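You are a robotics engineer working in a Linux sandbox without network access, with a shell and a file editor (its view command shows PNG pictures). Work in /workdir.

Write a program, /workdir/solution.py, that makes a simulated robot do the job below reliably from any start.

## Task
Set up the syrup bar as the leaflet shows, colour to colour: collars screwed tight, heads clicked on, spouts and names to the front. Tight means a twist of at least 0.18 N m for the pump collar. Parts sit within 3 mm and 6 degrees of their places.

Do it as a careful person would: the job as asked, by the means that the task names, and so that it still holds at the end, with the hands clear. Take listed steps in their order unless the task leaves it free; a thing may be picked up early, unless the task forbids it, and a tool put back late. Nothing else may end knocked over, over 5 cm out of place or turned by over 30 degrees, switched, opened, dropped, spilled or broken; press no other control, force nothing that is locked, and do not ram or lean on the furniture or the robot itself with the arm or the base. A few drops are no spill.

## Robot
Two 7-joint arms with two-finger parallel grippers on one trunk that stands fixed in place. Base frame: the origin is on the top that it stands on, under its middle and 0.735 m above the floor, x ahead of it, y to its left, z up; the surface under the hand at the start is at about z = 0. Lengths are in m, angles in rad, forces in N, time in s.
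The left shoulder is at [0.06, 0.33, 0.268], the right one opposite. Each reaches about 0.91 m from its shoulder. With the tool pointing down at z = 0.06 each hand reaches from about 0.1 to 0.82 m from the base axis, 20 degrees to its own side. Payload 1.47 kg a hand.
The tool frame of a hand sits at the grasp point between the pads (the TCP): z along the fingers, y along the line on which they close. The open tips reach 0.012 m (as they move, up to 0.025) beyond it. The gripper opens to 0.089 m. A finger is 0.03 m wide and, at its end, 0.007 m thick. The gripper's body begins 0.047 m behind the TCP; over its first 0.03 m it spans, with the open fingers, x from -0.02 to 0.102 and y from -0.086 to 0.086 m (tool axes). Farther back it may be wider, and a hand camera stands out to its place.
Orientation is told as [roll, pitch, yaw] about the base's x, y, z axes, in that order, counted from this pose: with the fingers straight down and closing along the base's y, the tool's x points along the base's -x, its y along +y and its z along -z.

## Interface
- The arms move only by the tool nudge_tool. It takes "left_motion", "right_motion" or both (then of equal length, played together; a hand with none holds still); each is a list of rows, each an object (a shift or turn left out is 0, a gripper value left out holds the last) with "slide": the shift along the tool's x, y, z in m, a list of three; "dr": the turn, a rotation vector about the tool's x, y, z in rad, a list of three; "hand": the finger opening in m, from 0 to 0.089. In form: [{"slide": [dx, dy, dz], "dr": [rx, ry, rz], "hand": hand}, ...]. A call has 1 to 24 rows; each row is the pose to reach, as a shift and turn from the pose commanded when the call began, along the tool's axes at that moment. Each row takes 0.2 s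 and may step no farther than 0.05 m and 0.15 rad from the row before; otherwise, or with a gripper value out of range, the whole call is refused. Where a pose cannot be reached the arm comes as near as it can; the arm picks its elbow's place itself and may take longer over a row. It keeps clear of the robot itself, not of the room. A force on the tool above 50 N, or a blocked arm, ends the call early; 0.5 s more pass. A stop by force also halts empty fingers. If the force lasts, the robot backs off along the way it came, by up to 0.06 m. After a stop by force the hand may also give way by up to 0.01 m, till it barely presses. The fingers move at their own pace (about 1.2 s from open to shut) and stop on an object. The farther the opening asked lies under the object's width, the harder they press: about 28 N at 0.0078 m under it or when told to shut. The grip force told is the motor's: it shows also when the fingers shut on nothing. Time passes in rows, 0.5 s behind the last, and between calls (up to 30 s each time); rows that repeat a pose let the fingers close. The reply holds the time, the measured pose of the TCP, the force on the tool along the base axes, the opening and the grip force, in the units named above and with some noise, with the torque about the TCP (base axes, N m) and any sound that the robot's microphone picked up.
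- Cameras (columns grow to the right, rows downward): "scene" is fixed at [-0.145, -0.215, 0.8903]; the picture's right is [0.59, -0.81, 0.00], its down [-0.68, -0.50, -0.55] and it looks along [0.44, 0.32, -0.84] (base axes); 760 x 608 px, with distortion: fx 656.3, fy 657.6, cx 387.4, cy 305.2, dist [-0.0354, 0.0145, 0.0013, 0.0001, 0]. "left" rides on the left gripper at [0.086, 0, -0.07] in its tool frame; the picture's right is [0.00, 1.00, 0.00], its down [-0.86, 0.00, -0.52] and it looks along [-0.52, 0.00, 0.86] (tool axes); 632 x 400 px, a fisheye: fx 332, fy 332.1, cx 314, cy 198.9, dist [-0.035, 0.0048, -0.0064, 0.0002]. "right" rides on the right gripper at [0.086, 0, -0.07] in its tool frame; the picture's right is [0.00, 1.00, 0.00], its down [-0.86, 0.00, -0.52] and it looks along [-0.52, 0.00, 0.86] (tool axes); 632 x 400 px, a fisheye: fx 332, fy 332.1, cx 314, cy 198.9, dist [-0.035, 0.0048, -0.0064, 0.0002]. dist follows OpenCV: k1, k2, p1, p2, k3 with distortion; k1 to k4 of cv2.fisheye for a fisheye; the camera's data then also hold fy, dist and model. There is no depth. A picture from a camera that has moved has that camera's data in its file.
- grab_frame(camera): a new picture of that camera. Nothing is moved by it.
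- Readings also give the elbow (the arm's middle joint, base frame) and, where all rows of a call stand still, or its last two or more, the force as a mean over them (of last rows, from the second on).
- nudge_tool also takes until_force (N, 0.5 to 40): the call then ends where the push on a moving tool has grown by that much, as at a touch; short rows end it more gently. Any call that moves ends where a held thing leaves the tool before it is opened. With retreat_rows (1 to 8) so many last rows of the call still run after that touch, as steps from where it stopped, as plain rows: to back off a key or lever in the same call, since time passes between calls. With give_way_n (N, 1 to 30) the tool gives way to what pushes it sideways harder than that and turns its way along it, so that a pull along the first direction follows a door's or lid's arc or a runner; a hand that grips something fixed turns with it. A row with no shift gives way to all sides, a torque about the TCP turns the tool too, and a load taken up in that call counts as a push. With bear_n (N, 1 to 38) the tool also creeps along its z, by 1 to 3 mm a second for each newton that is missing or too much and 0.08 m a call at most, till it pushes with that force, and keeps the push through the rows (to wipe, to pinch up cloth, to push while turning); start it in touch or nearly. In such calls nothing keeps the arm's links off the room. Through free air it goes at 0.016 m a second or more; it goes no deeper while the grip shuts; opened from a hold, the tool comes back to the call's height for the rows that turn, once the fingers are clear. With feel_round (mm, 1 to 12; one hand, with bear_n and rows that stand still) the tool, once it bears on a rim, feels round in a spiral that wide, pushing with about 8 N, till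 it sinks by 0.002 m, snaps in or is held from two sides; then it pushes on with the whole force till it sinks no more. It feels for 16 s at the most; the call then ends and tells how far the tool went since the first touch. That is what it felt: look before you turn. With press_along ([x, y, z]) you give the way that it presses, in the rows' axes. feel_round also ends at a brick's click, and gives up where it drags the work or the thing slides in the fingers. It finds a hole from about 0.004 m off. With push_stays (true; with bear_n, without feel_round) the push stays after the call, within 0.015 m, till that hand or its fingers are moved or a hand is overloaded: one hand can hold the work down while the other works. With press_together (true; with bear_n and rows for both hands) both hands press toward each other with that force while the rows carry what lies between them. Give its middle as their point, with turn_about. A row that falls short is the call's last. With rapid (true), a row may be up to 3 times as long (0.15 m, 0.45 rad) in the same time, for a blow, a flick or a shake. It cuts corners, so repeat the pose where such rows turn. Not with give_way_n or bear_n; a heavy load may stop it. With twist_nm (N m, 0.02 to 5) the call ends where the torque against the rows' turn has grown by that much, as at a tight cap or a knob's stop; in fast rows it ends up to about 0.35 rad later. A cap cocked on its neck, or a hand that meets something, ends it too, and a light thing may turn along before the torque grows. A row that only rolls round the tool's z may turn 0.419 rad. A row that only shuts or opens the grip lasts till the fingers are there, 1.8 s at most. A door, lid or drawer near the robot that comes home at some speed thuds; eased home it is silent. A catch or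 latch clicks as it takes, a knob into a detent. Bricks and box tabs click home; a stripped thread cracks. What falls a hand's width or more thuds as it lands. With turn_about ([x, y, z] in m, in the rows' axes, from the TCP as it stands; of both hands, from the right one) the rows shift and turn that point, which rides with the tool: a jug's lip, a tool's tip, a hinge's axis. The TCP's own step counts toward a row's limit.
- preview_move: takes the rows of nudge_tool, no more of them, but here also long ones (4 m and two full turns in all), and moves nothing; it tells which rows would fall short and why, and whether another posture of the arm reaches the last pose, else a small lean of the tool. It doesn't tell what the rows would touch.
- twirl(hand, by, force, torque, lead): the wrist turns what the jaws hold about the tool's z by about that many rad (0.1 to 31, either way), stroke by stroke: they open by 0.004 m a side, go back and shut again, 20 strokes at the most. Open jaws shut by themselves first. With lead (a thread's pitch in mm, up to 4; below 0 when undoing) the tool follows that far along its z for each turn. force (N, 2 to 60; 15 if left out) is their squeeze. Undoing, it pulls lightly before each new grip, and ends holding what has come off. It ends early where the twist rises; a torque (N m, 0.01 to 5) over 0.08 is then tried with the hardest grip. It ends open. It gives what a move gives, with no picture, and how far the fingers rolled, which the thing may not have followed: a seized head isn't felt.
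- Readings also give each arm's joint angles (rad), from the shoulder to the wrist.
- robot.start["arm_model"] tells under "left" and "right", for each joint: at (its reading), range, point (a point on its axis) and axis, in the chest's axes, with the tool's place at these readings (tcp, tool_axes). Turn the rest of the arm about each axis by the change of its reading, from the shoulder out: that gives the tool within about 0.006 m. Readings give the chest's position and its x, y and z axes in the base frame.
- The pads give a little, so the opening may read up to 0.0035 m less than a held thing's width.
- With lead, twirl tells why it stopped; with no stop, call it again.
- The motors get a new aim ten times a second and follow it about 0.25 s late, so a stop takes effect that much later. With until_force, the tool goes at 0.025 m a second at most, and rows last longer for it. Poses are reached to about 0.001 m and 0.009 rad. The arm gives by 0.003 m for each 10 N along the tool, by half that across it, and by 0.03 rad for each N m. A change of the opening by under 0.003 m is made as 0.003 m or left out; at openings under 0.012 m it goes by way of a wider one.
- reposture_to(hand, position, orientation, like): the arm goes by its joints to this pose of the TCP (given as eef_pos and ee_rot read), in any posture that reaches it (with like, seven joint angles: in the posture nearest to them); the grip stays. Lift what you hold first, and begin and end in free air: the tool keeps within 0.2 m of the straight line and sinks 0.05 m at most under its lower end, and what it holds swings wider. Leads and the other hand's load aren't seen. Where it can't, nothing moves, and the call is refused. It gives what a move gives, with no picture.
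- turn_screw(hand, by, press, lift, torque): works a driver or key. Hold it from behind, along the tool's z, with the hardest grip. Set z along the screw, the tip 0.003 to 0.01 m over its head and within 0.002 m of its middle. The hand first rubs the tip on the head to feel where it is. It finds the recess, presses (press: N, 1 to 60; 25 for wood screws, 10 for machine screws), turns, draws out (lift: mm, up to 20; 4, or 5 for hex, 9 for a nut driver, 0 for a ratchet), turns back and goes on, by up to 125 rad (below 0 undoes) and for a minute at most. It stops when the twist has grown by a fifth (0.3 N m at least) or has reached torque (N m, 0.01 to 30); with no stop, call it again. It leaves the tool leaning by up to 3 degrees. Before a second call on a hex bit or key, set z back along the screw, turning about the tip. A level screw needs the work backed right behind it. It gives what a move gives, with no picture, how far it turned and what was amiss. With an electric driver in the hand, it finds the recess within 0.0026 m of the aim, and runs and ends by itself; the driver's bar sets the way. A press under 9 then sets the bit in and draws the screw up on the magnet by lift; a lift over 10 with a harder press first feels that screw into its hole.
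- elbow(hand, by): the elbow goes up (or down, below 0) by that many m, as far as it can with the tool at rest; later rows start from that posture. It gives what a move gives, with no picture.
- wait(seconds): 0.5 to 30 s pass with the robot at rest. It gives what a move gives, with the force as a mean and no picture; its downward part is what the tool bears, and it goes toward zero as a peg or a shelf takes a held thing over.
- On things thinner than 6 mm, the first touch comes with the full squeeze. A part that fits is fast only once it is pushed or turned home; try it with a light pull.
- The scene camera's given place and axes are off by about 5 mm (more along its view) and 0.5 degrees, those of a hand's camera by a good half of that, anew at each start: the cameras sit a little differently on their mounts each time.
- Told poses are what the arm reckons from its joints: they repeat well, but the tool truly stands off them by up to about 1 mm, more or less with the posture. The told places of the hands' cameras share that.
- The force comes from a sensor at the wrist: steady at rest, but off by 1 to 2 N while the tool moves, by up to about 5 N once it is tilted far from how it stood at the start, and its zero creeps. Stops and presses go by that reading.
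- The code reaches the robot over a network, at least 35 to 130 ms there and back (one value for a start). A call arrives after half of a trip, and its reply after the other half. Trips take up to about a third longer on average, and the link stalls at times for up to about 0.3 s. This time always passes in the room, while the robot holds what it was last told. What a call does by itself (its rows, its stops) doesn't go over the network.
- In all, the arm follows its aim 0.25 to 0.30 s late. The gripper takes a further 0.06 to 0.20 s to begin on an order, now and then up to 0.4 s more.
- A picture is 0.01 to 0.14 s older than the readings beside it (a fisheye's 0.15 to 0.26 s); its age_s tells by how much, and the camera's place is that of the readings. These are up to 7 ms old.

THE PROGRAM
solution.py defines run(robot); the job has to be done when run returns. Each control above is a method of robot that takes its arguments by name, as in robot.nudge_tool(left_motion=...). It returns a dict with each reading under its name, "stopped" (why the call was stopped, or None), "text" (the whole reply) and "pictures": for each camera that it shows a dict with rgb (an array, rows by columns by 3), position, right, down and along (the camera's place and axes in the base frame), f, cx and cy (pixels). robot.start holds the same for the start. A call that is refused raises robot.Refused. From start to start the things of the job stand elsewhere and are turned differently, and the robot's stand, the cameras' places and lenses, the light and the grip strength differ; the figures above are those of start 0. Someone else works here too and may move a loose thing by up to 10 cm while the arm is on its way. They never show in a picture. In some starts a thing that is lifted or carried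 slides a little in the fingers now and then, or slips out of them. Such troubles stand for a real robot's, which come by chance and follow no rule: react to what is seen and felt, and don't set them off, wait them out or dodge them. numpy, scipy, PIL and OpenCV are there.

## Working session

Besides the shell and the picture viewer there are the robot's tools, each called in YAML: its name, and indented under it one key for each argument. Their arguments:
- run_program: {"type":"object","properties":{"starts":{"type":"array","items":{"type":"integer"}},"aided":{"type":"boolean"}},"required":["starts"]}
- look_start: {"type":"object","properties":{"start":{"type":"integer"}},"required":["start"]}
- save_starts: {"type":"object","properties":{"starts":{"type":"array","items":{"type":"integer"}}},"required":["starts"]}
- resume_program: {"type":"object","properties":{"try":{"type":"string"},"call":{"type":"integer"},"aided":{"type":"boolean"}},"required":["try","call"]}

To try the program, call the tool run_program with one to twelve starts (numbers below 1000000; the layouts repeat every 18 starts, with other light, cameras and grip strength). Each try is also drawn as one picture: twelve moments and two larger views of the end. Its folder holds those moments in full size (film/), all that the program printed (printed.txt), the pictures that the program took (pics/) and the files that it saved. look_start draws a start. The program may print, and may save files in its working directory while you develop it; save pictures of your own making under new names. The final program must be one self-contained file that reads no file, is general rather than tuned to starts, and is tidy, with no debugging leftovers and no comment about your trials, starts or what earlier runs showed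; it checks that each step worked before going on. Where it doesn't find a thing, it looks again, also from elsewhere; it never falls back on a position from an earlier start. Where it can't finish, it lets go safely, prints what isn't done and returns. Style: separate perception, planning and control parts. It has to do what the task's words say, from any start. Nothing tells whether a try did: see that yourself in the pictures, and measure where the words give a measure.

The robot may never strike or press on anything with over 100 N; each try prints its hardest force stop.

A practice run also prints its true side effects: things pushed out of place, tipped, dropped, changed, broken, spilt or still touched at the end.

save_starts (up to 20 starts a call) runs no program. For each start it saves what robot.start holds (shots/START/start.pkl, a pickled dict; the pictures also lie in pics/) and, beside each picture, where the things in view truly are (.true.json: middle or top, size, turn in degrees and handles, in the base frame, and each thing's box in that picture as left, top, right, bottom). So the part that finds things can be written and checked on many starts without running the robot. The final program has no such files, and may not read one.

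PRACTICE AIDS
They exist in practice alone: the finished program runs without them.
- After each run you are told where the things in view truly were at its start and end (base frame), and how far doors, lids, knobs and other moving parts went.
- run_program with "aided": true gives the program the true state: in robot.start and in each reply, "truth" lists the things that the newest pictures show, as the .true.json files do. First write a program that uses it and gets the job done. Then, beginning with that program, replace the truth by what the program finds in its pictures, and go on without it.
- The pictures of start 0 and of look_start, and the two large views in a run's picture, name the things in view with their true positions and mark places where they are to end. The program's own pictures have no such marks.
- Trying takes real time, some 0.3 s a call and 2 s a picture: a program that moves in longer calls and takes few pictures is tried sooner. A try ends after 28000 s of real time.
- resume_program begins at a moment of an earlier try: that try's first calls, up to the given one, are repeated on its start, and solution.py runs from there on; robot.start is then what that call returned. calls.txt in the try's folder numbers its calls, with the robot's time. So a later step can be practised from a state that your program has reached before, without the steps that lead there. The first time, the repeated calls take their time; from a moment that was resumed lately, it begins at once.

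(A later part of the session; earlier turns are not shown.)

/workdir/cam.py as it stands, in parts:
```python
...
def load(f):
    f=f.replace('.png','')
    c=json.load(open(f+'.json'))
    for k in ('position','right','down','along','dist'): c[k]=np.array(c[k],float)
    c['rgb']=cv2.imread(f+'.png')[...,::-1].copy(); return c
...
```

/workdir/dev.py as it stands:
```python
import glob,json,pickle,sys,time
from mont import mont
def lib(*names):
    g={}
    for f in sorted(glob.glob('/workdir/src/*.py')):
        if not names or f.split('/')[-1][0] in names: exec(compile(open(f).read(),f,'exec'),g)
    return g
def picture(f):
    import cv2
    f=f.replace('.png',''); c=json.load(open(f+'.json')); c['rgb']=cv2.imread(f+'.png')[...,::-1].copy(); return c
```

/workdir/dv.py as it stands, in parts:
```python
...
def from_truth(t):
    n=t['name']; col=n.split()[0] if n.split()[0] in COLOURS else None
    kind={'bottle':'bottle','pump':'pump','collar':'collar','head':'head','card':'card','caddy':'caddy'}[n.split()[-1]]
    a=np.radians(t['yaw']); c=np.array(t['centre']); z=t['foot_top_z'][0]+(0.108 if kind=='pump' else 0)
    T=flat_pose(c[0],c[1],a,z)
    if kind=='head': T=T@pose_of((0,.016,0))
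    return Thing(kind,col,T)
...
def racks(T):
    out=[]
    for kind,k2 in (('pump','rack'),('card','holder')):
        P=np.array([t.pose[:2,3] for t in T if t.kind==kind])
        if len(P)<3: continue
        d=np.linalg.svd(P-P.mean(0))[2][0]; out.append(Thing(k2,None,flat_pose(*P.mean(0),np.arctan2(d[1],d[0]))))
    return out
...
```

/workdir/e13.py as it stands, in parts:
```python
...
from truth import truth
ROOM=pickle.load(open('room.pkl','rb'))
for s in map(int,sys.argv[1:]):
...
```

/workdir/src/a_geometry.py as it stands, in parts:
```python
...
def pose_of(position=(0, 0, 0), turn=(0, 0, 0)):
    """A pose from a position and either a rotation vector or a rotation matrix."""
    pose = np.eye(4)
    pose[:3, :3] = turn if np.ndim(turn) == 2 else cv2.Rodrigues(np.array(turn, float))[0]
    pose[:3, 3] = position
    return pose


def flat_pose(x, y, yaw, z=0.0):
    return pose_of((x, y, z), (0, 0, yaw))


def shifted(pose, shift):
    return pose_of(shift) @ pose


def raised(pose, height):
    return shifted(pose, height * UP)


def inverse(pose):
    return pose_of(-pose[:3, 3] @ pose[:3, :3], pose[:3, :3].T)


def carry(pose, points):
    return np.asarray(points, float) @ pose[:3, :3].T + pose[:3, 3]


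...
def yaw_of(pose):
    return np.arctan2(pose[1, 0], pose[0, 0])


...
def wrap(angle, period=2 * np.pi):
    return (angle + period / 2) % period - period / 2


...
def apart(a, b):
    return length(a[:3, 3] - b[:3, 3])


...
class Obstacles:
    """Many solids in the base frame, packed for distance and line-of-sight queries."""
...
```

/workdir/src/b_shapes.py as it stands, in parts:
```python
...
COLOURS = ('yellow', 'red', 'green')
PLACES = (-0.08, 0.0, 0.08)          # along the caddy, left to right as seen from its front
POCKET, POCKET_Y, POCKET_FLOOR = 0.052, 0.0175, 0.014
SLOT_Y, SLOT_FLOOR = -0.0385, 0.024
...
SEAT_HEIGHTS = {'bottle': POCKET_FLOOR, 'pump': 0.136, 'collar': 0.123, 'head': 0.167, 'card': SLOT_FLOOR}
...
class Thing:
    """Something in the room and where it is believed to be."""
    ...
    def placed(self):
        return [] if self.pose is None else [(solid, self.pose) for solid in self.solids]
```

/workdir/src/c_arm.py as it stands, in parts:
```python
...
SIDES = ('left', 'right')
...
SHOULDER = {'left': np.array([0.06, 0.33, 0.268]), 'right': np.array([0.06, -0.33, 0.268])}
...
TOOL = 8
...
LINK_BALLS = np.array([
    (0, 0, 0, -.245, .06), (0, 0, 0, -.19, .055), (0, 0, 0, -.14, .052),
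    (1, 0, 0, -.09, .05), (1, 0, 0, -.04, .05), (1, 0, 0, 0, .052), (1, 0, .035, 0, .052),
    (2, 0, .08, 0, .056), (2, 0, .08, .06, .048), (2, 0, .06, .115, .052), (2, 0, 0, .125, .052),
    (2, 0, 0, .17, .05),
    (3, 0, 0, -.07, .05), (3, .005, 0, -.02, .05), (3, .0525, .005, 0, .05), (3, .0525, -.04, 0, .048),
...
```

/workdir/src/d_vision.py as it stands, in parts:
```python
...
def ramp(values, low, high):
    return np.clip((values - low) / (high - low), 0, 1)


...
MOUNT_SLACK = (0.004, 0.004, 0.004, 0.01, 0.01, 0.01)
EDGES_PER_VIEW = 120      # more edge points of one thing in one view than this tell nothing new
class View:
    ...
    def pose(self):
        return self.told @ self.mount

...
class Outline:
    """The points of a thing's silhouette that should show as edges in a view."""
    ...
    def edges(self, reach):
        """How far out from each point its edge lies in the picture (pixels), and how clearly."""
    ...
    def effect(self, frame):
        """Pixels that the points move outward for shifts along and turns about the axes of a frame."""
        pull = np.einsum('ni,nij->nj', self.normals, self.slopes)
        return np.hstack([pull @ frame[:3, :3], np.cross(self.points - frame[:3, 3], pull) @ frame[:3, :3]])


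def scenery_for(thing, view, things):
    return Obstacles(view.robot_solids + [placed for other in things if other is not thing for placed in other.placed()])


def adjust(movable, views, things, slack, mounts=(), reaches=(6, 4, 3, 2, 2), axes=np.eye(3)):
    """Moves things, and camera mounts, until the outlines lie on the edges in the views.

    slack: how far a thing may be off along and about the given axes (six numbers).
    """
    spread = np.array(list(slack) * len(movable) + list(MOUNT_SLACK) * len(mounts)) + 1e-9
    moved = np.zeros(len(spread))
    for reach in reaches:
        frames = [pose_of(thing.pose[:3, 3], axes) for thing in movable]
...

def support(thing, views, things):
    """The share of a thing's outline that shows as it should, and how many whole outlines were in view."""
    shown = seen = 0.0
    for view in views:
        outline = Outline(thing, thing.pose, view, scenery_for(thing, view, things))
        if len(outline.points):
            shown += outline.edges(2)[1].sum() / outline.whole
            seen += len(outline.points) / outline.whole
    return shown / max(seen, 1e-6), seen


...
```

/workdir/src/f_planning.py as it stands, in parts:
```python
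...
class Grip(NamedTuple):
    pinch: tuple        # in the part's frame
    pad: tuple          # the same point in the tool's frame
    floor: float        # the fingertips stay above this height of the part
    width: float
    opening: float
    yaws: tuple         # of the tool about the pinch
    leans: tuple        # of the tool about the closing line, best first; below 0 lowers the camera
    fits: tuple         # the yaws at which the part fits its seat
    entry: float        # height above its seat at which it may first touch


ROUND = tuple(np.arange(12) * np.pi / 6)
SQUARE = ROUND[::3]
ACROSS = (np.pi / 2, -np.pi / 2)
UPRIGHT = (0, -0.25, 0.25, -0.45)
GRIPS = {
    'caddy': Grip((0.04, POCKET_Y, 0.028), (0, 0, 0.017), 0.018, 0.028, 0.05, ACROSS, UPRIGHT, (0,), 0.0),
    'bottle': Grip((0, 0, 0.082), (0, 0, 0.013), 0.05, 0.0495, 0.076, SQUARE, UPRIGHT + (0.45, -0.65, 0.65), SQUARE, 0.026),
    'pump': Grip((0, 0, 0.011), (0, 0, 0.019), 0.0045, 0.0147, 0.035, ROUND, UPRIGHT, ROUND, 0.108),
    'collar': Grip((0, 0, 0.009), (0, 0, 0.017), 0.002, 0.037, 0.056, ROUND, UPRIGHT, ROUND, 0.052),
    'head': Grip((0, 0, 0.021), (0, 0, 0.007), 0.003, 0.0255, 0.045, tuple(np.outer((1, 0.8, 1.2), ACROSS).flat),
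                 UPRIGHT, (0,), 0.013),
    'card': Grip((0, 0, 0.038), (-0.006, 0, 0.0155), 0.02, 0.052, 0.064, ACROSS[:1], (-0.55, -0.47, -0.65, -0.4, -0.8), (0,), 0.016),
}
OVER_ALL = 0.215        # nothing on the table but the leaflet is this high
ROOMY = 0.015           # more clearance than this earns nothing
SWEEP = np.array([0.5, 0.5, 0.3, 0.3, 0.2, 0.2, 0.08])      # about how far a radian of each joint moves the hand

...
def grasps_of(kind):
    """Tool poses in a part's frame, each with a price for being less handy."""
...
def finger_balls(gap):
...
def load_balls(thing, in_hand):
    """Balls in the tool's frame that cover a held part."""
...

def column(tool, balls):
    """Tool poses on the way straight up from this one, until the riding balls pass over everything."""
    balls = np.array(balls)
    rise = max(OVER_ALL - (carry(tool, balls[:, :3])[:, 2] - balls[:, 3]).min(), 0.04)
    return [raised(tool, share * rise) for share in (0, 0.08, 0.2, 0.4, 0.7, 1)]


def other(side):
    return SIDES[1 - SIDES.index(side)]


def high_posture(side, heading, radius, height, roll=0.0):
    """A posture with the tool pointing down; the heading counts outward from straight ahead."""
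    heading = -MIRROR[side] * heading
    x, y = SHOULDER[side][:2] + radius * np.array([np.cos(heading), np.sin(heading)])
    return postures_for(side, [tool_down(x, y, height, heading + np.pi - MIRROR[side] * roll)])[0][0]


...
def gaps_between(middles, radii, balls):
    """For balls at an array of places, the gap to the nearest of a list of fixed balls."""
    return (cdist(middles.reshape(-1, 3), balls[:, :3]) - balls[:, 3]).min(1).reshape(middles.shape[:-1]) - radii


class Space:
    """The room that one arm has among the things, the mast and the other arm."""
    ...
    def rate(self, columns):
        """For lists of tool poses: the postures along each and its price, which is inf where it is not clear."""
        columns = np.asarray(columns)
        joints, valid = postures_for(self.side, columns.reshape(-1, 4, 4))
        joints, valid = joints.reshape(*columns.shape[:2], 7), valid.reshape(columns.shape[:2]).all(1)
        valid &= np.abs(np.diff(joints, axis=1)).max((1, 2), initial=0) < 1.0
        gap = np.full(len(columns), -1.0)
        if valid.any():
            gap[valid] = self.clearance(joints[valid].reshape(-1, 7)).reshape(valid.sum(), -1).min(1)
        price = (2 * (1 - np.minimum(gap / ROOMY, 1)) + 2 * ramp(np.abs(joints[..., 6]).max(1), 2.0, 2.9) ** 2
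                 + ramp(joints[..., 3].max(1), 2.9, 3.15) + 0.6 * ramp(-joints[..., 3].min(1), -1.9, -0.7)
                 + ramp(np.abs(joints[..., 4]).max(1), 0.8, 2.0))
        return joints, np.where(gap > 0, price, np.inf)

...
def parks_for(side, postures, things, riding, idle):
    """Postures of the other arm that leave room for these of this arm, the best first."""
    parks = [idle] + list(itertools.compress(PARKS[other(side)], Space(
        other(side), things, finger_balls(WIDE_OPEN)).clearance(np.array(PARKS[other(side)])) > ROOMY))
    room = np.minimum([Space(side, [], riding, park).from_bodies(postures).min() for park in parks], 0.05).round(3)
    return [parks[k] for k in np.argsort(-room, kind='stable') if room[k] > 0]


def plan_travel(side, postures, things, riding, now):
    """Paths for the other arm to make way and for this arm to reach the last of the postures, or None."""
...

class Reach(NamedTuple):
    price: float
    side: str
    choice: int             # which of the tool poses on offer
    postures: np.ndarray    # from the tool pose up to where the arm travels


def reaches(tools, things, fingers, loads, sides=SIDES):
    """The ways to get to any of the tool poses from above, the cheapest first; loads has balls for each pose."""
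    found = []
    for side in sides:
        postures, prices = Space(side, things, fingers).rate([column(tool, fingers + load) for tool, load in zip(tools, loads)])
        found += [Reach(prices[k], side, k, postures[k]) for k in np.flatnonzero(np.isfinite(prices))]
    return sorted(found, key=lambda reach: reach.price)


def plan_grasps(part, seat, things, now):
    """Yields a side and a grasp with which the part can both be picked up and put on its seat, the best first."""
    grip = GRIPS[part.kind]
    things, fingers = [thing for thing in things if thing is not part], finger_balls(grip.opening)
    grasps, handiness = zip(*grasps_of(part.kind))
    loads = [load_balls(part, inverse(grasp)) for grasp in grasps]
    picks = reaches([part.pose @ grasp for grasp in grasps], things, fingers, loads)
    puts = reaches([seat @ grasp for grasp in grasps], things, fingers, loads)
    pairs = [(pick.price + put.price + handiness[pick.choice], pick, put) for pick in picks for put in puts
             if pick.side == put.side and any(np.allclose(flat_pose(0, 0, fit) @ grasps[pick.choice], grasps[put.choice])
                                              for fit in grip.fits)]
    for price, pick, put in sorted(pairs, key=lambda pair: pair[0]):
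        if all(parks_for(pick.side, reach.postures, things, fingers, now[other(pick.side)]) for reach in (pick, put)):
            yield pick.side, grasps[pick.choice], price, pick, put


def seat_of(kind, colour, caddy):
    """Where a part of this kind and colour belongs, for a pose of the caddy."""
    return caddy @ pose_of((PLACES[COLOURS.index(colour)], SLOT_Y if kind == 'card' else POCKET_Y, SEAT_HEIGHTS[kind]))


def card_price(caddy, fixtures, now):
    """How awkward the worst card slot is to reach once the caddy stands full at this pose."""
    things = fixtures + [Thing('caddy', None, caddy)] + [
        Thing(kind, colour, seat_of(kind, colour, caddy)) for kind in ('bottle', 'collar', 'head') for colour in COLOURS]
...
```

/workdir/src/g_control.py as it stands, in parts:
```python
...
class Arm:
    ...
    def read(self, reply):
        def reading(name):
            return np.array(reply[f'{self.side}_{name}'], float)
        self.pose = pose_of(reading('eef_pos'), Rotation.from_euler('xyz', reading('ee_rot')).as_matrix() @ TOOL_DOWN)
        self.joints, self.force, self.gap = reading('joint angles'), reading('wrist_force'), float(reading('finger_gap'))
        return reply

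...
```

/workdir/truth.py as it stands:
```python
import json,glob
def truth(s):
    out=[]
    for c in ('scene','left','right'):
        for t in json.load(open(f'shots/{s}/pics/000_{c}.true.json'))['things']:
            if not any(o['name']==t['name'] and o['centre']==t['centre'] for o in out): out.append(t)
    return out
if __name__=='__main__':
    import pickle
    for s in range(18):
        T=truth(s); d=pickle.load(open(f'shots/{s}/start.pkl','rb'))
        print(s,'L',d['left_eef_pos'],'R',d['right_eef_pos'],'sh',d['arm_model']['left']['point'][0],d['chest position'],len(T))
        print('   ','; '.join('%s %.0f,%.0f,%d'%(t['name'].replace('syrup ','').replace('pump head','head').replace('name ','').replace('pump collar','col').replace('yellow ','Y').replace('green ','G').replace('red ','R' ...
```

View /workdir/v/a.png

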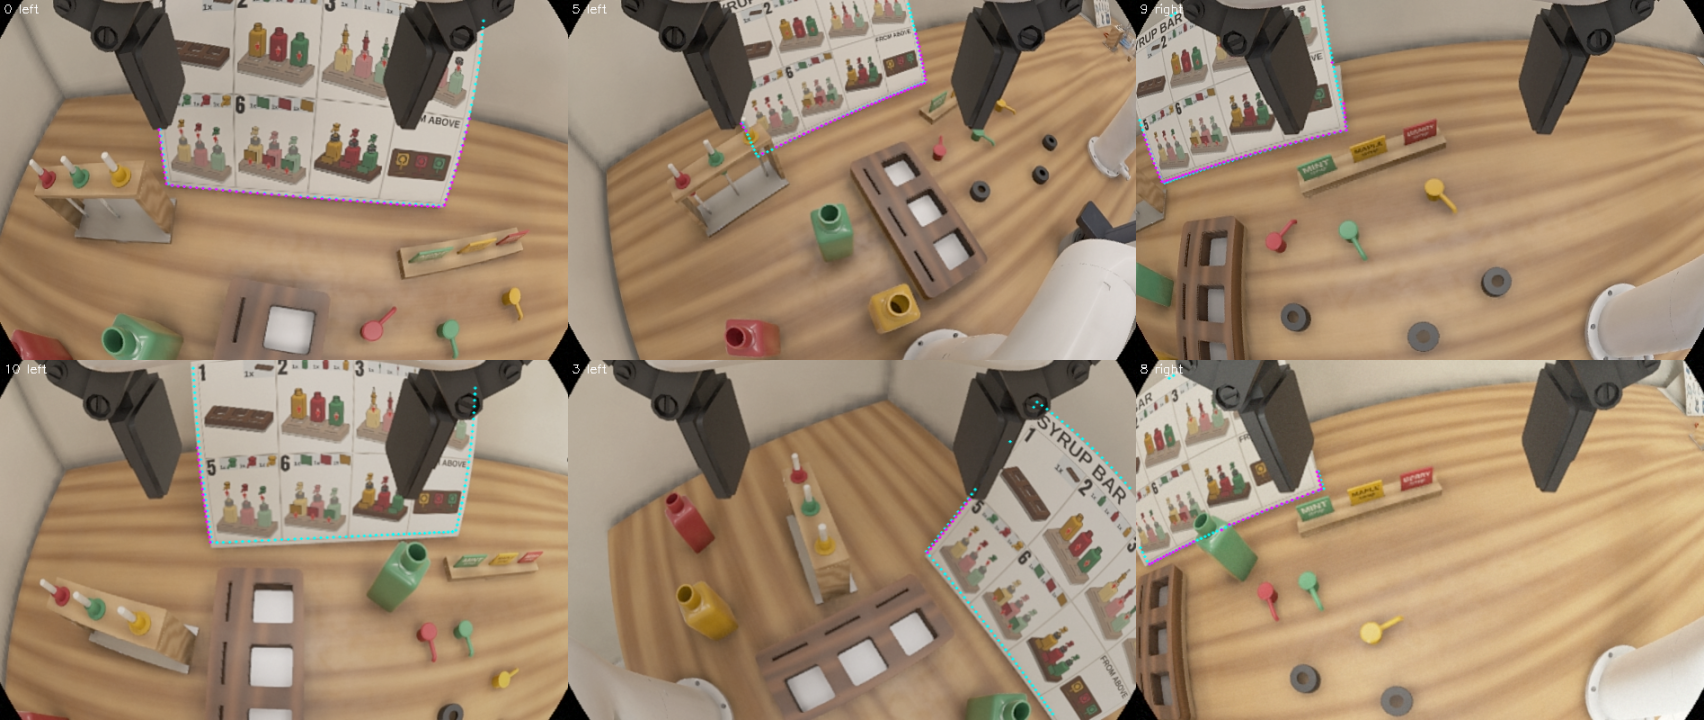

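```bash
cd /workdir; python3 - <<'E'
p='src/d_vision.py'; s=open(p).read()
a=s.index("def adjust"); b=s.index("def support")
s=s[:a]+'''def adjust(movable, views, things, slack, mounts=(), reaches=(6, 4, 3, 2, 2), pivot=None):
    """Moves things, and camera mounts, until the outlines lie on the edges in the views.

    slack: how far a thing may be off along and about its own origin's base axes (six numbers).
    With a pivot, the things move as one body, along and about the axes of that pose.
    """
    bodies = [[thing] for thing in movable] if pivot is None else [movable]
    spread = np.array(list(slack) * len(bodies) + list(MOUNT_SLACK) * len(mounts)) + 1e-9
    moved = np.zeros(len(spread))
    for reach in reaches:
        frames = [pose_of(body[0].pose[:3, 3]) if pivot is None else pivot for body in bodies]
        rows, misses, weights = [], [], []
        for k, thing, view in ((k, thing, view) for k, body in enumerate(bodies) for thing in body for view in views):
            outline = Outline(thing, thing.pose, view, scenery_for(thing, view, things))
            if len(outline.points) < 8:
                continue
            row = np.zeros((len(outline.points), len(spread)))
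            row[:, 6 * k:6 * k + 6] = outline.effect(frames[k])
            for m, mount in enumerate(mounts, len(bodies)):
                if view.mount is mount:
                    row[:, 6 * m:6 * m + 6] = -outline.effect(view.pose)
            miss, clear = outline.edges(reach)
            rows.append(row * spread)
            misses.append(miss)
            weights.append(clear * min(1.0, EDGES_PER_VIEW / len(miss)))
        if not rows:
            return
        rows, misses, weights = np.vstack(rows), np.concatenate(misses), np.concatenate(weights)
        step = np.zeros(len(spread))
        for scale in np.geomspace(reach, reach / 4, 5):
            weighted = rows.T * weights / (1 + ((misses - rows @ step) / scale) ** 2) ** 2
            step = np.linalg.solve(weighted @ rows + np.eye(len(step)), weighted @ misses - moved)
        moved += step
        changes = [pose_of(*np.split(part, 2)) for part in (step * spread).reshape(-1, 6)]
        for body, frame, change in zip(bodies, frames, changes):
            for thing in body:
                thing.pose = frame @ change @ inverse(frame) @ thing.pose
        for mount, change in zip(mounts, changes[len(bodies):]):
            mount[:] = mount @ change


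'''+s[b:]
open(p,'w').write(s)

p='src/f_planning.py'; s=open(p).read()
s=s.replace("""    width: float
    opening: float
""","""    width: float
    opening: float
    squeeze: float      # the opening asked for to hold it
""")
a=s.index("GRIPS = {"); b=s.index("OVER_ALL = ")
s=s[:a]+'''GRIPS = {
    'bottle': Grip((0, 0, 0.082), (0, 0, 0.013), 0.05, 0.0495, 0.076, 0.0, SQUARE, UPRIGHT + (0.45, -0.65, 0.65), SQUARE, 0.026),
    'pump': Grip((0, 0, 0.011), (0, 0, 0.019), 0.0045, 0.0147, 0.035, 0.0, ROUND, UPRIGHT, ROUND, 0.108),
    'collar': Grip((0, 0, 0.009), (0, 0, 0.017), 0.002, 0.037, 0.056, 0.0, ROUND, UPRIGHT, ROUND, 0.057),
    'head': Grip((0, 0, 0.021), (0, 0, 0.007), 0.003, 0.0255, 0.045, 0.0, tuple(np.outer((1, 0.8, 1.2), ACROSS).flat),
                 UPRIGHT, (0,), 0.013),
    'card': Grip((0, 0, 0.038), (-0.006, 0, 0.0155), 0.02, 0.052, 0.064, 0.048, ACROSS[:1],
                 (-0.55, -0.47, -0.65, -0.4, -0.8), (0,), 0.016),
    'caddy': Grip((0.04, POCKET_Y, 0.028), (0, 0, 0.017), 0.018, 0.028, 0.05, 0.0, ACROSS, UPRIGHT[:1], (0,), 0.0),
    'rack': Grip((0, 0, 0.116), (0, 0, 0.006), 0.09, 0.044, 0.066, 0.0, (0, np.pi), UPRIGHT, (0,), 0.0),
}
'''+s[b:]
s=s.replace("price = (2 * (1 - np.minimum(gap / ROOMY, 1)) + 2 * ramp(np.abs(joints[..., 6]).max(1), 2.0, 2.9) ** 2",
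            "price = (2 * (1 - np.minimum(gap / ROOMY, 1)) + 2 * (np.abs(joints[..., 6]).max(1) / 2.85) ** 6")
a=s.index("def column("); b=s.index("def other(")
s=s[:a]+'''def headroom(tool, balls):
    """How far the tool has to rise for the balls that ride on it to pass over everything."""
    balls = np.vstack([LINK_BALLS[LINK_BALLS[:, 0] == TOOL, 1:], balls])
    return OVER_ALL - (carry(tool, balls[:, :3])[:, 2] - balls[:, 3]).min()


def column(tool, balls):
    """Tool poses on the way straight up from this one to where it can travel."""
    rise = max(headroom(tool, balls), 0.04)
    return [raised(tool, share * rise) for share in (0, 0.08, 0.2, 0.4, 0.7, 1)]


'''+s[b:]
a=s.index("class Reach(")
s=s[:a]+'''class Reach(NamedTuple):
    price: float
    side: str
    choice: int             # which of the tool poses on offer
    postures: np.ndarray    # from the tool pose up to where the arm travels


def reaches(tools, things, fingers, loads=None, sides=SIDES):
    """The ways to get to any of the tool poses from above, the cheapest first; loads has balls for each pose."""
    columns, found = [column(tool, fingers + load) for tool, load in zip(tools, loads or itertools.repeat([]))], []
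    for side in sides:
        postures, prices = Space(side, things, fingers).rate(columns)
        found += [Reach(prices[k], side, k, postures[k]) for k in np.flatnonzero(np.isfinite(prices))]
    return sorted(found, key=lambda reach: reach.price)


def has_room(reach, things, fingers, now):
    return bool(parks_for(reach.side, reach.postures, things, fingers, now[other(reach.side)]))


class Transfer(NamedTuple):
    price: float
    thing: Thing
    grasp: np.ndarray       # the tool's pose in the thing's frame
    pick: Reach
    put: Reach


def plan_transfer(thing, goal, things, now):
    """The best grasp with which one arm can both take a thing and set it at the goal, or None."""
    grip = GRIPS[thing.kind]
    things, fingers = [each for each in things if each is not thing], finger_balls(grip.opening)
    grasps, handiness = zip(*grasps_of(thing.kind))
    loads = [load_balls(thing, inverse(grasp)) for grasp in grasps] if thing.kind in SEAT_HEIGHTS else None
    picks, puts = (reaches([pose @ grasp for grasp in grasps], things, fingers, loads) for pose in (thing.pose, goal))
    turned = np.array([[flat_pose(0, 0, fit) @ grasp for fit in grip.fits] for grasp in grasps])
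    alike = (np.abs(turned[:, :, None] - np.array(grasps)).max((3, 4)) < 1e-6).any(1)
    pairs = [Transfer(pick.price + put.price + handiness[pick.choice], thing, grasps[pick.choice], pick, put)
             for pick in picks for put in puts if pick.side == put.side and alike[pick.choice, put.choice]]
    return next((pair for pair in sorted(pairs, key=lambda pair: pair.price)
                 if has_room(pair.pick, things, fingers, now) and has_room(pair.put, things, fingers, now)), None)


def twirl_postures(posture):
    """The postures through which the wrist may roll from this one."""
    return np.array([[*posture[:6], roll] for roll in np.linspace(-3, 3, 21)])


def card_price(caddy, fixtures, now):
    """How awkward the worst card slot is to reach once the caddy stands full at this pose."""
    things = fixtures + [Thing('caddy', None, caddy)] + [
        Thing(kind, colour, seat_of(kind, colour, caddy)) for kind in ('bottle', 'collar', 'head') for colour in COLOURS]
    grasps, handiness = zip(*grasps_of('card'))
    fingers, loads = finger_balls(GRIPS['card'].opening), [load_balls(Thing('card'), inverse(grasp)) for grasp in grasps]
    worst = 0.0
    for colour in COLOURS:
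        puts = reaches([seat_of('card', colour, caddy) @ grasp for grasp in grasps], things, fingers, loads)
        worst = max(worst, next((put.price + handiness[put.choice] for put in puts
                                 if has_room(put, things, fingers, now)), np.inf))
        if np.isinf(worst):
            break
    return worst


def slides_of(thing, things, distances, angles):
    """Yields the poses to which a thing can be slid without touching anything, each with a price."""
    obstacles = Obstacles([placed for each in things if each is not thing for placed in each.placed()])
    half = np.vstack([solid.corners for solid in thing.solids]).max(0)
    rim = np.array([(x, y, z) * half for x in np.linspace(-1, 1, 21) for y in np.linspace(-1, 1, 9) for z in (0.2, 1)])
    feet = np.array([(0, 0, 0, 0.055)] + [(*SHOULDER[side][:2], 0, 0.07) for side in SIDES])
    for distance, angle in itertools.product(distances, angles):
        for heading in np.arange(12 if distance else 1) * np.pi / 6:
            shift = distance * np.array([np.cos(heading), np.sin(heading), 0])
            way = [shifted(thing.pose, share * shift) @ flat_pose(0, 0, share * angle) for share in (0.4, 0.7, 1)]
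            swept = np.vstack([carry(pose, rim) for pose in way])
            if min(obstacles.distance(swept).min(), gaps_between(swept * [1, 1, 0], 0, feet).min(), swept[:, 0].min() - 0.02) > 0.012:
                yield way[-1], 10 * distance + abs(angle)


def plan_slide(thing, things, now, price_at, distances, angles):
    """The transfer and goal that bring price_at(pose) lowest by sliding a thing, or None if it is as well left."""
    standing = price_at(thing.pose)
    if standing < AWKWARD:
        return None
    offers = sorted(((price_at(goal) + price, goal) for goal, price in slides_of(thing, things, distances, angles)),
                    key=lambda offer: offer[0])
    for price, goal in offers:
        transfer = plan_transfer(thing, goal, things, now) if price < standing - 0.5 else None
        if transfer:
            return transfer, goal
    return None
'''
s=s.replace("SWEEP = np.array","AWKWARD = 1.6           # a price from which it pays to make room first\nSWEEP = np.array")
open(p,'w').write(s)

p='src/b_shapes.py'; s=open(p).read()
s+='''

def seat_of(kind, colour, caddy):
    """Where a part of this kind and colour belongs, for a pose of the caddy."""
    return caddy @ pose_of((PLACES[COLOURS.index(colour)], SLOT_Y if kind == 'card' else POCKET_Y, SEAT_HEIGHTS[kind]))
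'''
open(p,'w').write(s)
E
cat > e11.py <<'E'
from dv import *
from truth import truth
ROOM=pickle.load(open('room.pkl','rb'))
for s in map(int,sys.argv[1:]):
    T=[from_truth(t) for t in truth(s)]; R=racks(T); F=R+[Thing(k,None,p) for k,p in zip(('leaflet','wall','wall'),ROOM[s])]; A=T+F
    caddy=[t for t in T if t.kind=='caddy'][0]; out=''; t0=time.time(); now={h:high_posture(h,0,.3,.4) for h in SIDES}
    def slid(t,r):
        global out
        if r: out+=f' [{t.kind} {r[0].pick.side[0]}{r[0].price:.1f} d{apart(t.pose,r[1]):.2f} a{wrap(yaw_of(r[1])-yaw_of(t.pose)):.1f}]'; t.pose=r[1]
    slid(caddy,plan_slide(caddy,A,now,lambda P:card_price(P,F[1:],now),(0,.04,.07),(0,-.25,.25,-.5,.5)))
    for kind in SEAT_HEIGHTS:
        P=[t for t in T if t.kind==kind]; P.sort(key=lambda t:COLOURS.index(t.colour) if t.colour else 0); out+=' |'
        if kind=='card': slid(R[0],plan_slide(R[0],A,now,lambda Q:card_price(caddy.pose,F[1:]+[Thing('rack',None,Q)],now),(.04,.08,.12),(0,)))
        for p,c in zip(P,COLOURS): p.colour=c
        while P:
            B=[b for b in (plan_transfer(p,seat_of(kind,p.colour,caddy.pose),A,now) for p in P) if b]
            if not B: out+=' FAIL'; break
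            b=min(B,key=lambda b:b.price); p=b.thing; P.remove(p); side=b.pick.side; g=b.grasp; lean=np.arcsin(g[2,0])
            out+=f' {side[0]}{b.price:.1f}'+(f'/{lean:.2f}' if abs(lean-GRIPS[kind].leans[0])>.01 else '')
            rest=[t for t in A if t is not p]
            for r,riding in ((b.pick,finger_balls(GRIPS[kind].opening)),(b.put,finger_balls(GRIPS[kind].width)+load_balls(p,inverse(g)))):
                pl=plan_travel(side,r.postures,rest,riding,now)
                if pl is None: out+='NOPATH'
                elif pl[0]: now[other(side)]=pl[0][-1]
                now[side]=r.postures[-1]
            p.pose=seat_of(kind,p.colour,caddy.pose)
    print(s,round(time.time()-t0),out,flush=True)
E
export OMP_NUM_THREADS=1 OPENBLAS_NUM_THREADS=1; (python3 e11.py 0 1 2 3 4 5 6 7 8 > /tmp/a.txt 2>&1 &  python3 e11.py 9 10 11 12 13 14 15 16 17 > /tmp/b.txt 2>&1; wait); cat /tmp/a.txt /tmp/b.txt
```

```text
0 10  [caddy r0.3 d0.04 a0.0] | l0.1 l0.6/-0.25 l1.2/-0.45 | l0.0 l0.1 l0.2 | l0.3/-0.25 l0.3/-0.25 l0.4/-0.25 | l0.0 l0.1 l0.2 | l0.3 l0.3 l1.2
1 7  | l0.0 l0.1 l1.2/-0.45 | l0.0 l0.0 l0.0 | l0.3/-0.25 l0.3/-0.25 l0.5/-0.25 | l0.0 r0.0 l0.1 | l0.6 l1.3 r2.2
2 10  | l0.0 l0.0 r0.2 | l0.1 l0.3/-0.25 l0.3/-0.25 | l0.3/-0.25 l0.3/-0.25 l0.3/-0.25 | l0.0 r0.1 l0.2 | [rack l0.5 d0.08 a0.0] l0.7 l1.1 r1.4
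3 7  | l0.0 l0.4/-0.25 l1.3/-0.25 | l0.0 l0.0 l0.1 | l0.3/-0.25 l0.3/-0.25 l0.3/-0.25 | l0.0 l0.1 l0.2 | l1.0 l1.1 r1.4
4 14  [caddy l0.0 d0.04 a0.0] | l0.0 l0.6/-0.25 l0.8/-0.45 | l0.0 l0.0 l0.0 | l0.3/-0.25 l0.3/-0.25 r0.3/-0.25 | l0.0 r0.0 l0.2 | r1.2 r1.2/-0.47 r1.2
5 17  [caddy r0.0 d0.04 a0.2] | l0.0 l0.0 l0.3/-0.25 | l0.0 l0.0 l0.0 | l0.3/-0.25 l0.3/-0.25 l0.4/-0.25 | l0.0 l0.1 l0.3 | [rack l0.0 d0.04 a0.0] l1.0 r2.0 r2.5
6 8  | l0.0 l0.0 l0.5/-0.25 | l0.0 l0.0 l0.1 | l0.3/-0.25 l0.3/-0.25 r0.4/-0.25 | l0.0 l0.0 l0.0 | r0.8 r1.1 r1.4
7 12  [caddy r0.1 d0.04 a-0.5] | l0.3/-0.25 l0.7/-0.25 l1.2/-0.45 | l0.0 l0.0 l0.3/-0.25 | l0.3/-0.25 l0.3/-0.25 l0.3/-0.25 | l0.0 l0.1 l0.1 | [rack l0.0 d0.08 a0.0] l0.3 l0.4 l1.8
8 8  | l0.3 r0.6 l1.4/-0.25 | l0.0 l0.0 l0.1 | l0.3/-0.25 l0.3/-0.25 l0.3/-0.25 | r0.0 l0.0 r0.2 | l0.2 l0.3 l0.4
9 8  | l0.0 l0.1 l0.7/-0.25 | l0.0 l0.0 l0.3/-0.25 | r0.3/-0.25 l0.3/-0.25 l0.6/-0.25 | l0.1 l0.1 r0.3/-0.25 | l0.3 l0.4 l0.4
10 8  | l0.0 l0.6/-0.25 l0.9/-0.25 | l0.0 l0.0 l0.3/-0.25 | l0.3/-0.25 l0.3/-0.25 l0.5/-0.25 | l0.0 l0.0 l0.1 | [rack l0.0 d0.12 a0.0] l0.3 l0.5 l0.8
11 14  [caddy r0.1 d0.00 a-0.2] | l0.0 l0.6/-0.25 l1.1/-0.25 | l0.0 l0.0 l0.2 | l0.3/-0.25 l0.3/-0.25 l0.4/-0.25 | l0.0 l0.1 l0.4 | [rack l0.1 d0.08 a0.0] l0.2 l0.3 l0.8
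12 7  | l0.2 l0.9/-0.45 l1.0/-0.25 | l0.0 l0.0 l0.0 | l0.3/-0.25 l0.3/-0.25 l0.3/-0.25 | l0.0 l0.1 l0.1 | l0.7 l0.7 r1.2
13 7  | l0.0 l0.1 r0.8/-0.25 | l0.0 l0.0 l0.0 | l0.3/-0.25 l0.7/-0.25 l1.4/-0.25 | r0.0 r0.0 l0.0 | l0.4 l0.6 l0.7
14 13  [caddy r0.4 d0.04 a-0.5] | l0.3/-0.25 l0.7/-0.25 r1.1/0.25 | l0.0 l0.0 l0.3/-0.25 | l0.3/-0.25 r0.3/-0.25 l0.5/-0.25 | r0.0 l0.0 r0.2 | l0.3 l0.3 l1.1/-0.47
15 7  | l0.0 l0.3 l0.6/-0.25 | l0.0 l0.0 l0.3/-0.25 | l0.3/-0.25 l0.3/-0.25 l0.3/-0.25 | l0.0 l0.0 l0.0 | l0.2 l0.3 l0.4
16 8  | l0.0 l0.3/-0.25 r0.4 | l0.0 l0.0 l0.1 | l0.3/-0.25 l0.3/-0.25 l0.4/-0.25 | l0.0 l0.0 l0.1 | r0.7 r0.9 r1.2
17 12  [caddy r0.2 d0.00 a-0.2] | l0.3/-0.25 l0.4/-0.25 l0.8/-0.25 | l0.0 l0.0 l0.1 | l0.3/-0.25 l0.3/-0.25 l0.3/-0.25 | l0.0 l0.0 l0.1 | l0.3 l0.3 l0.7
```

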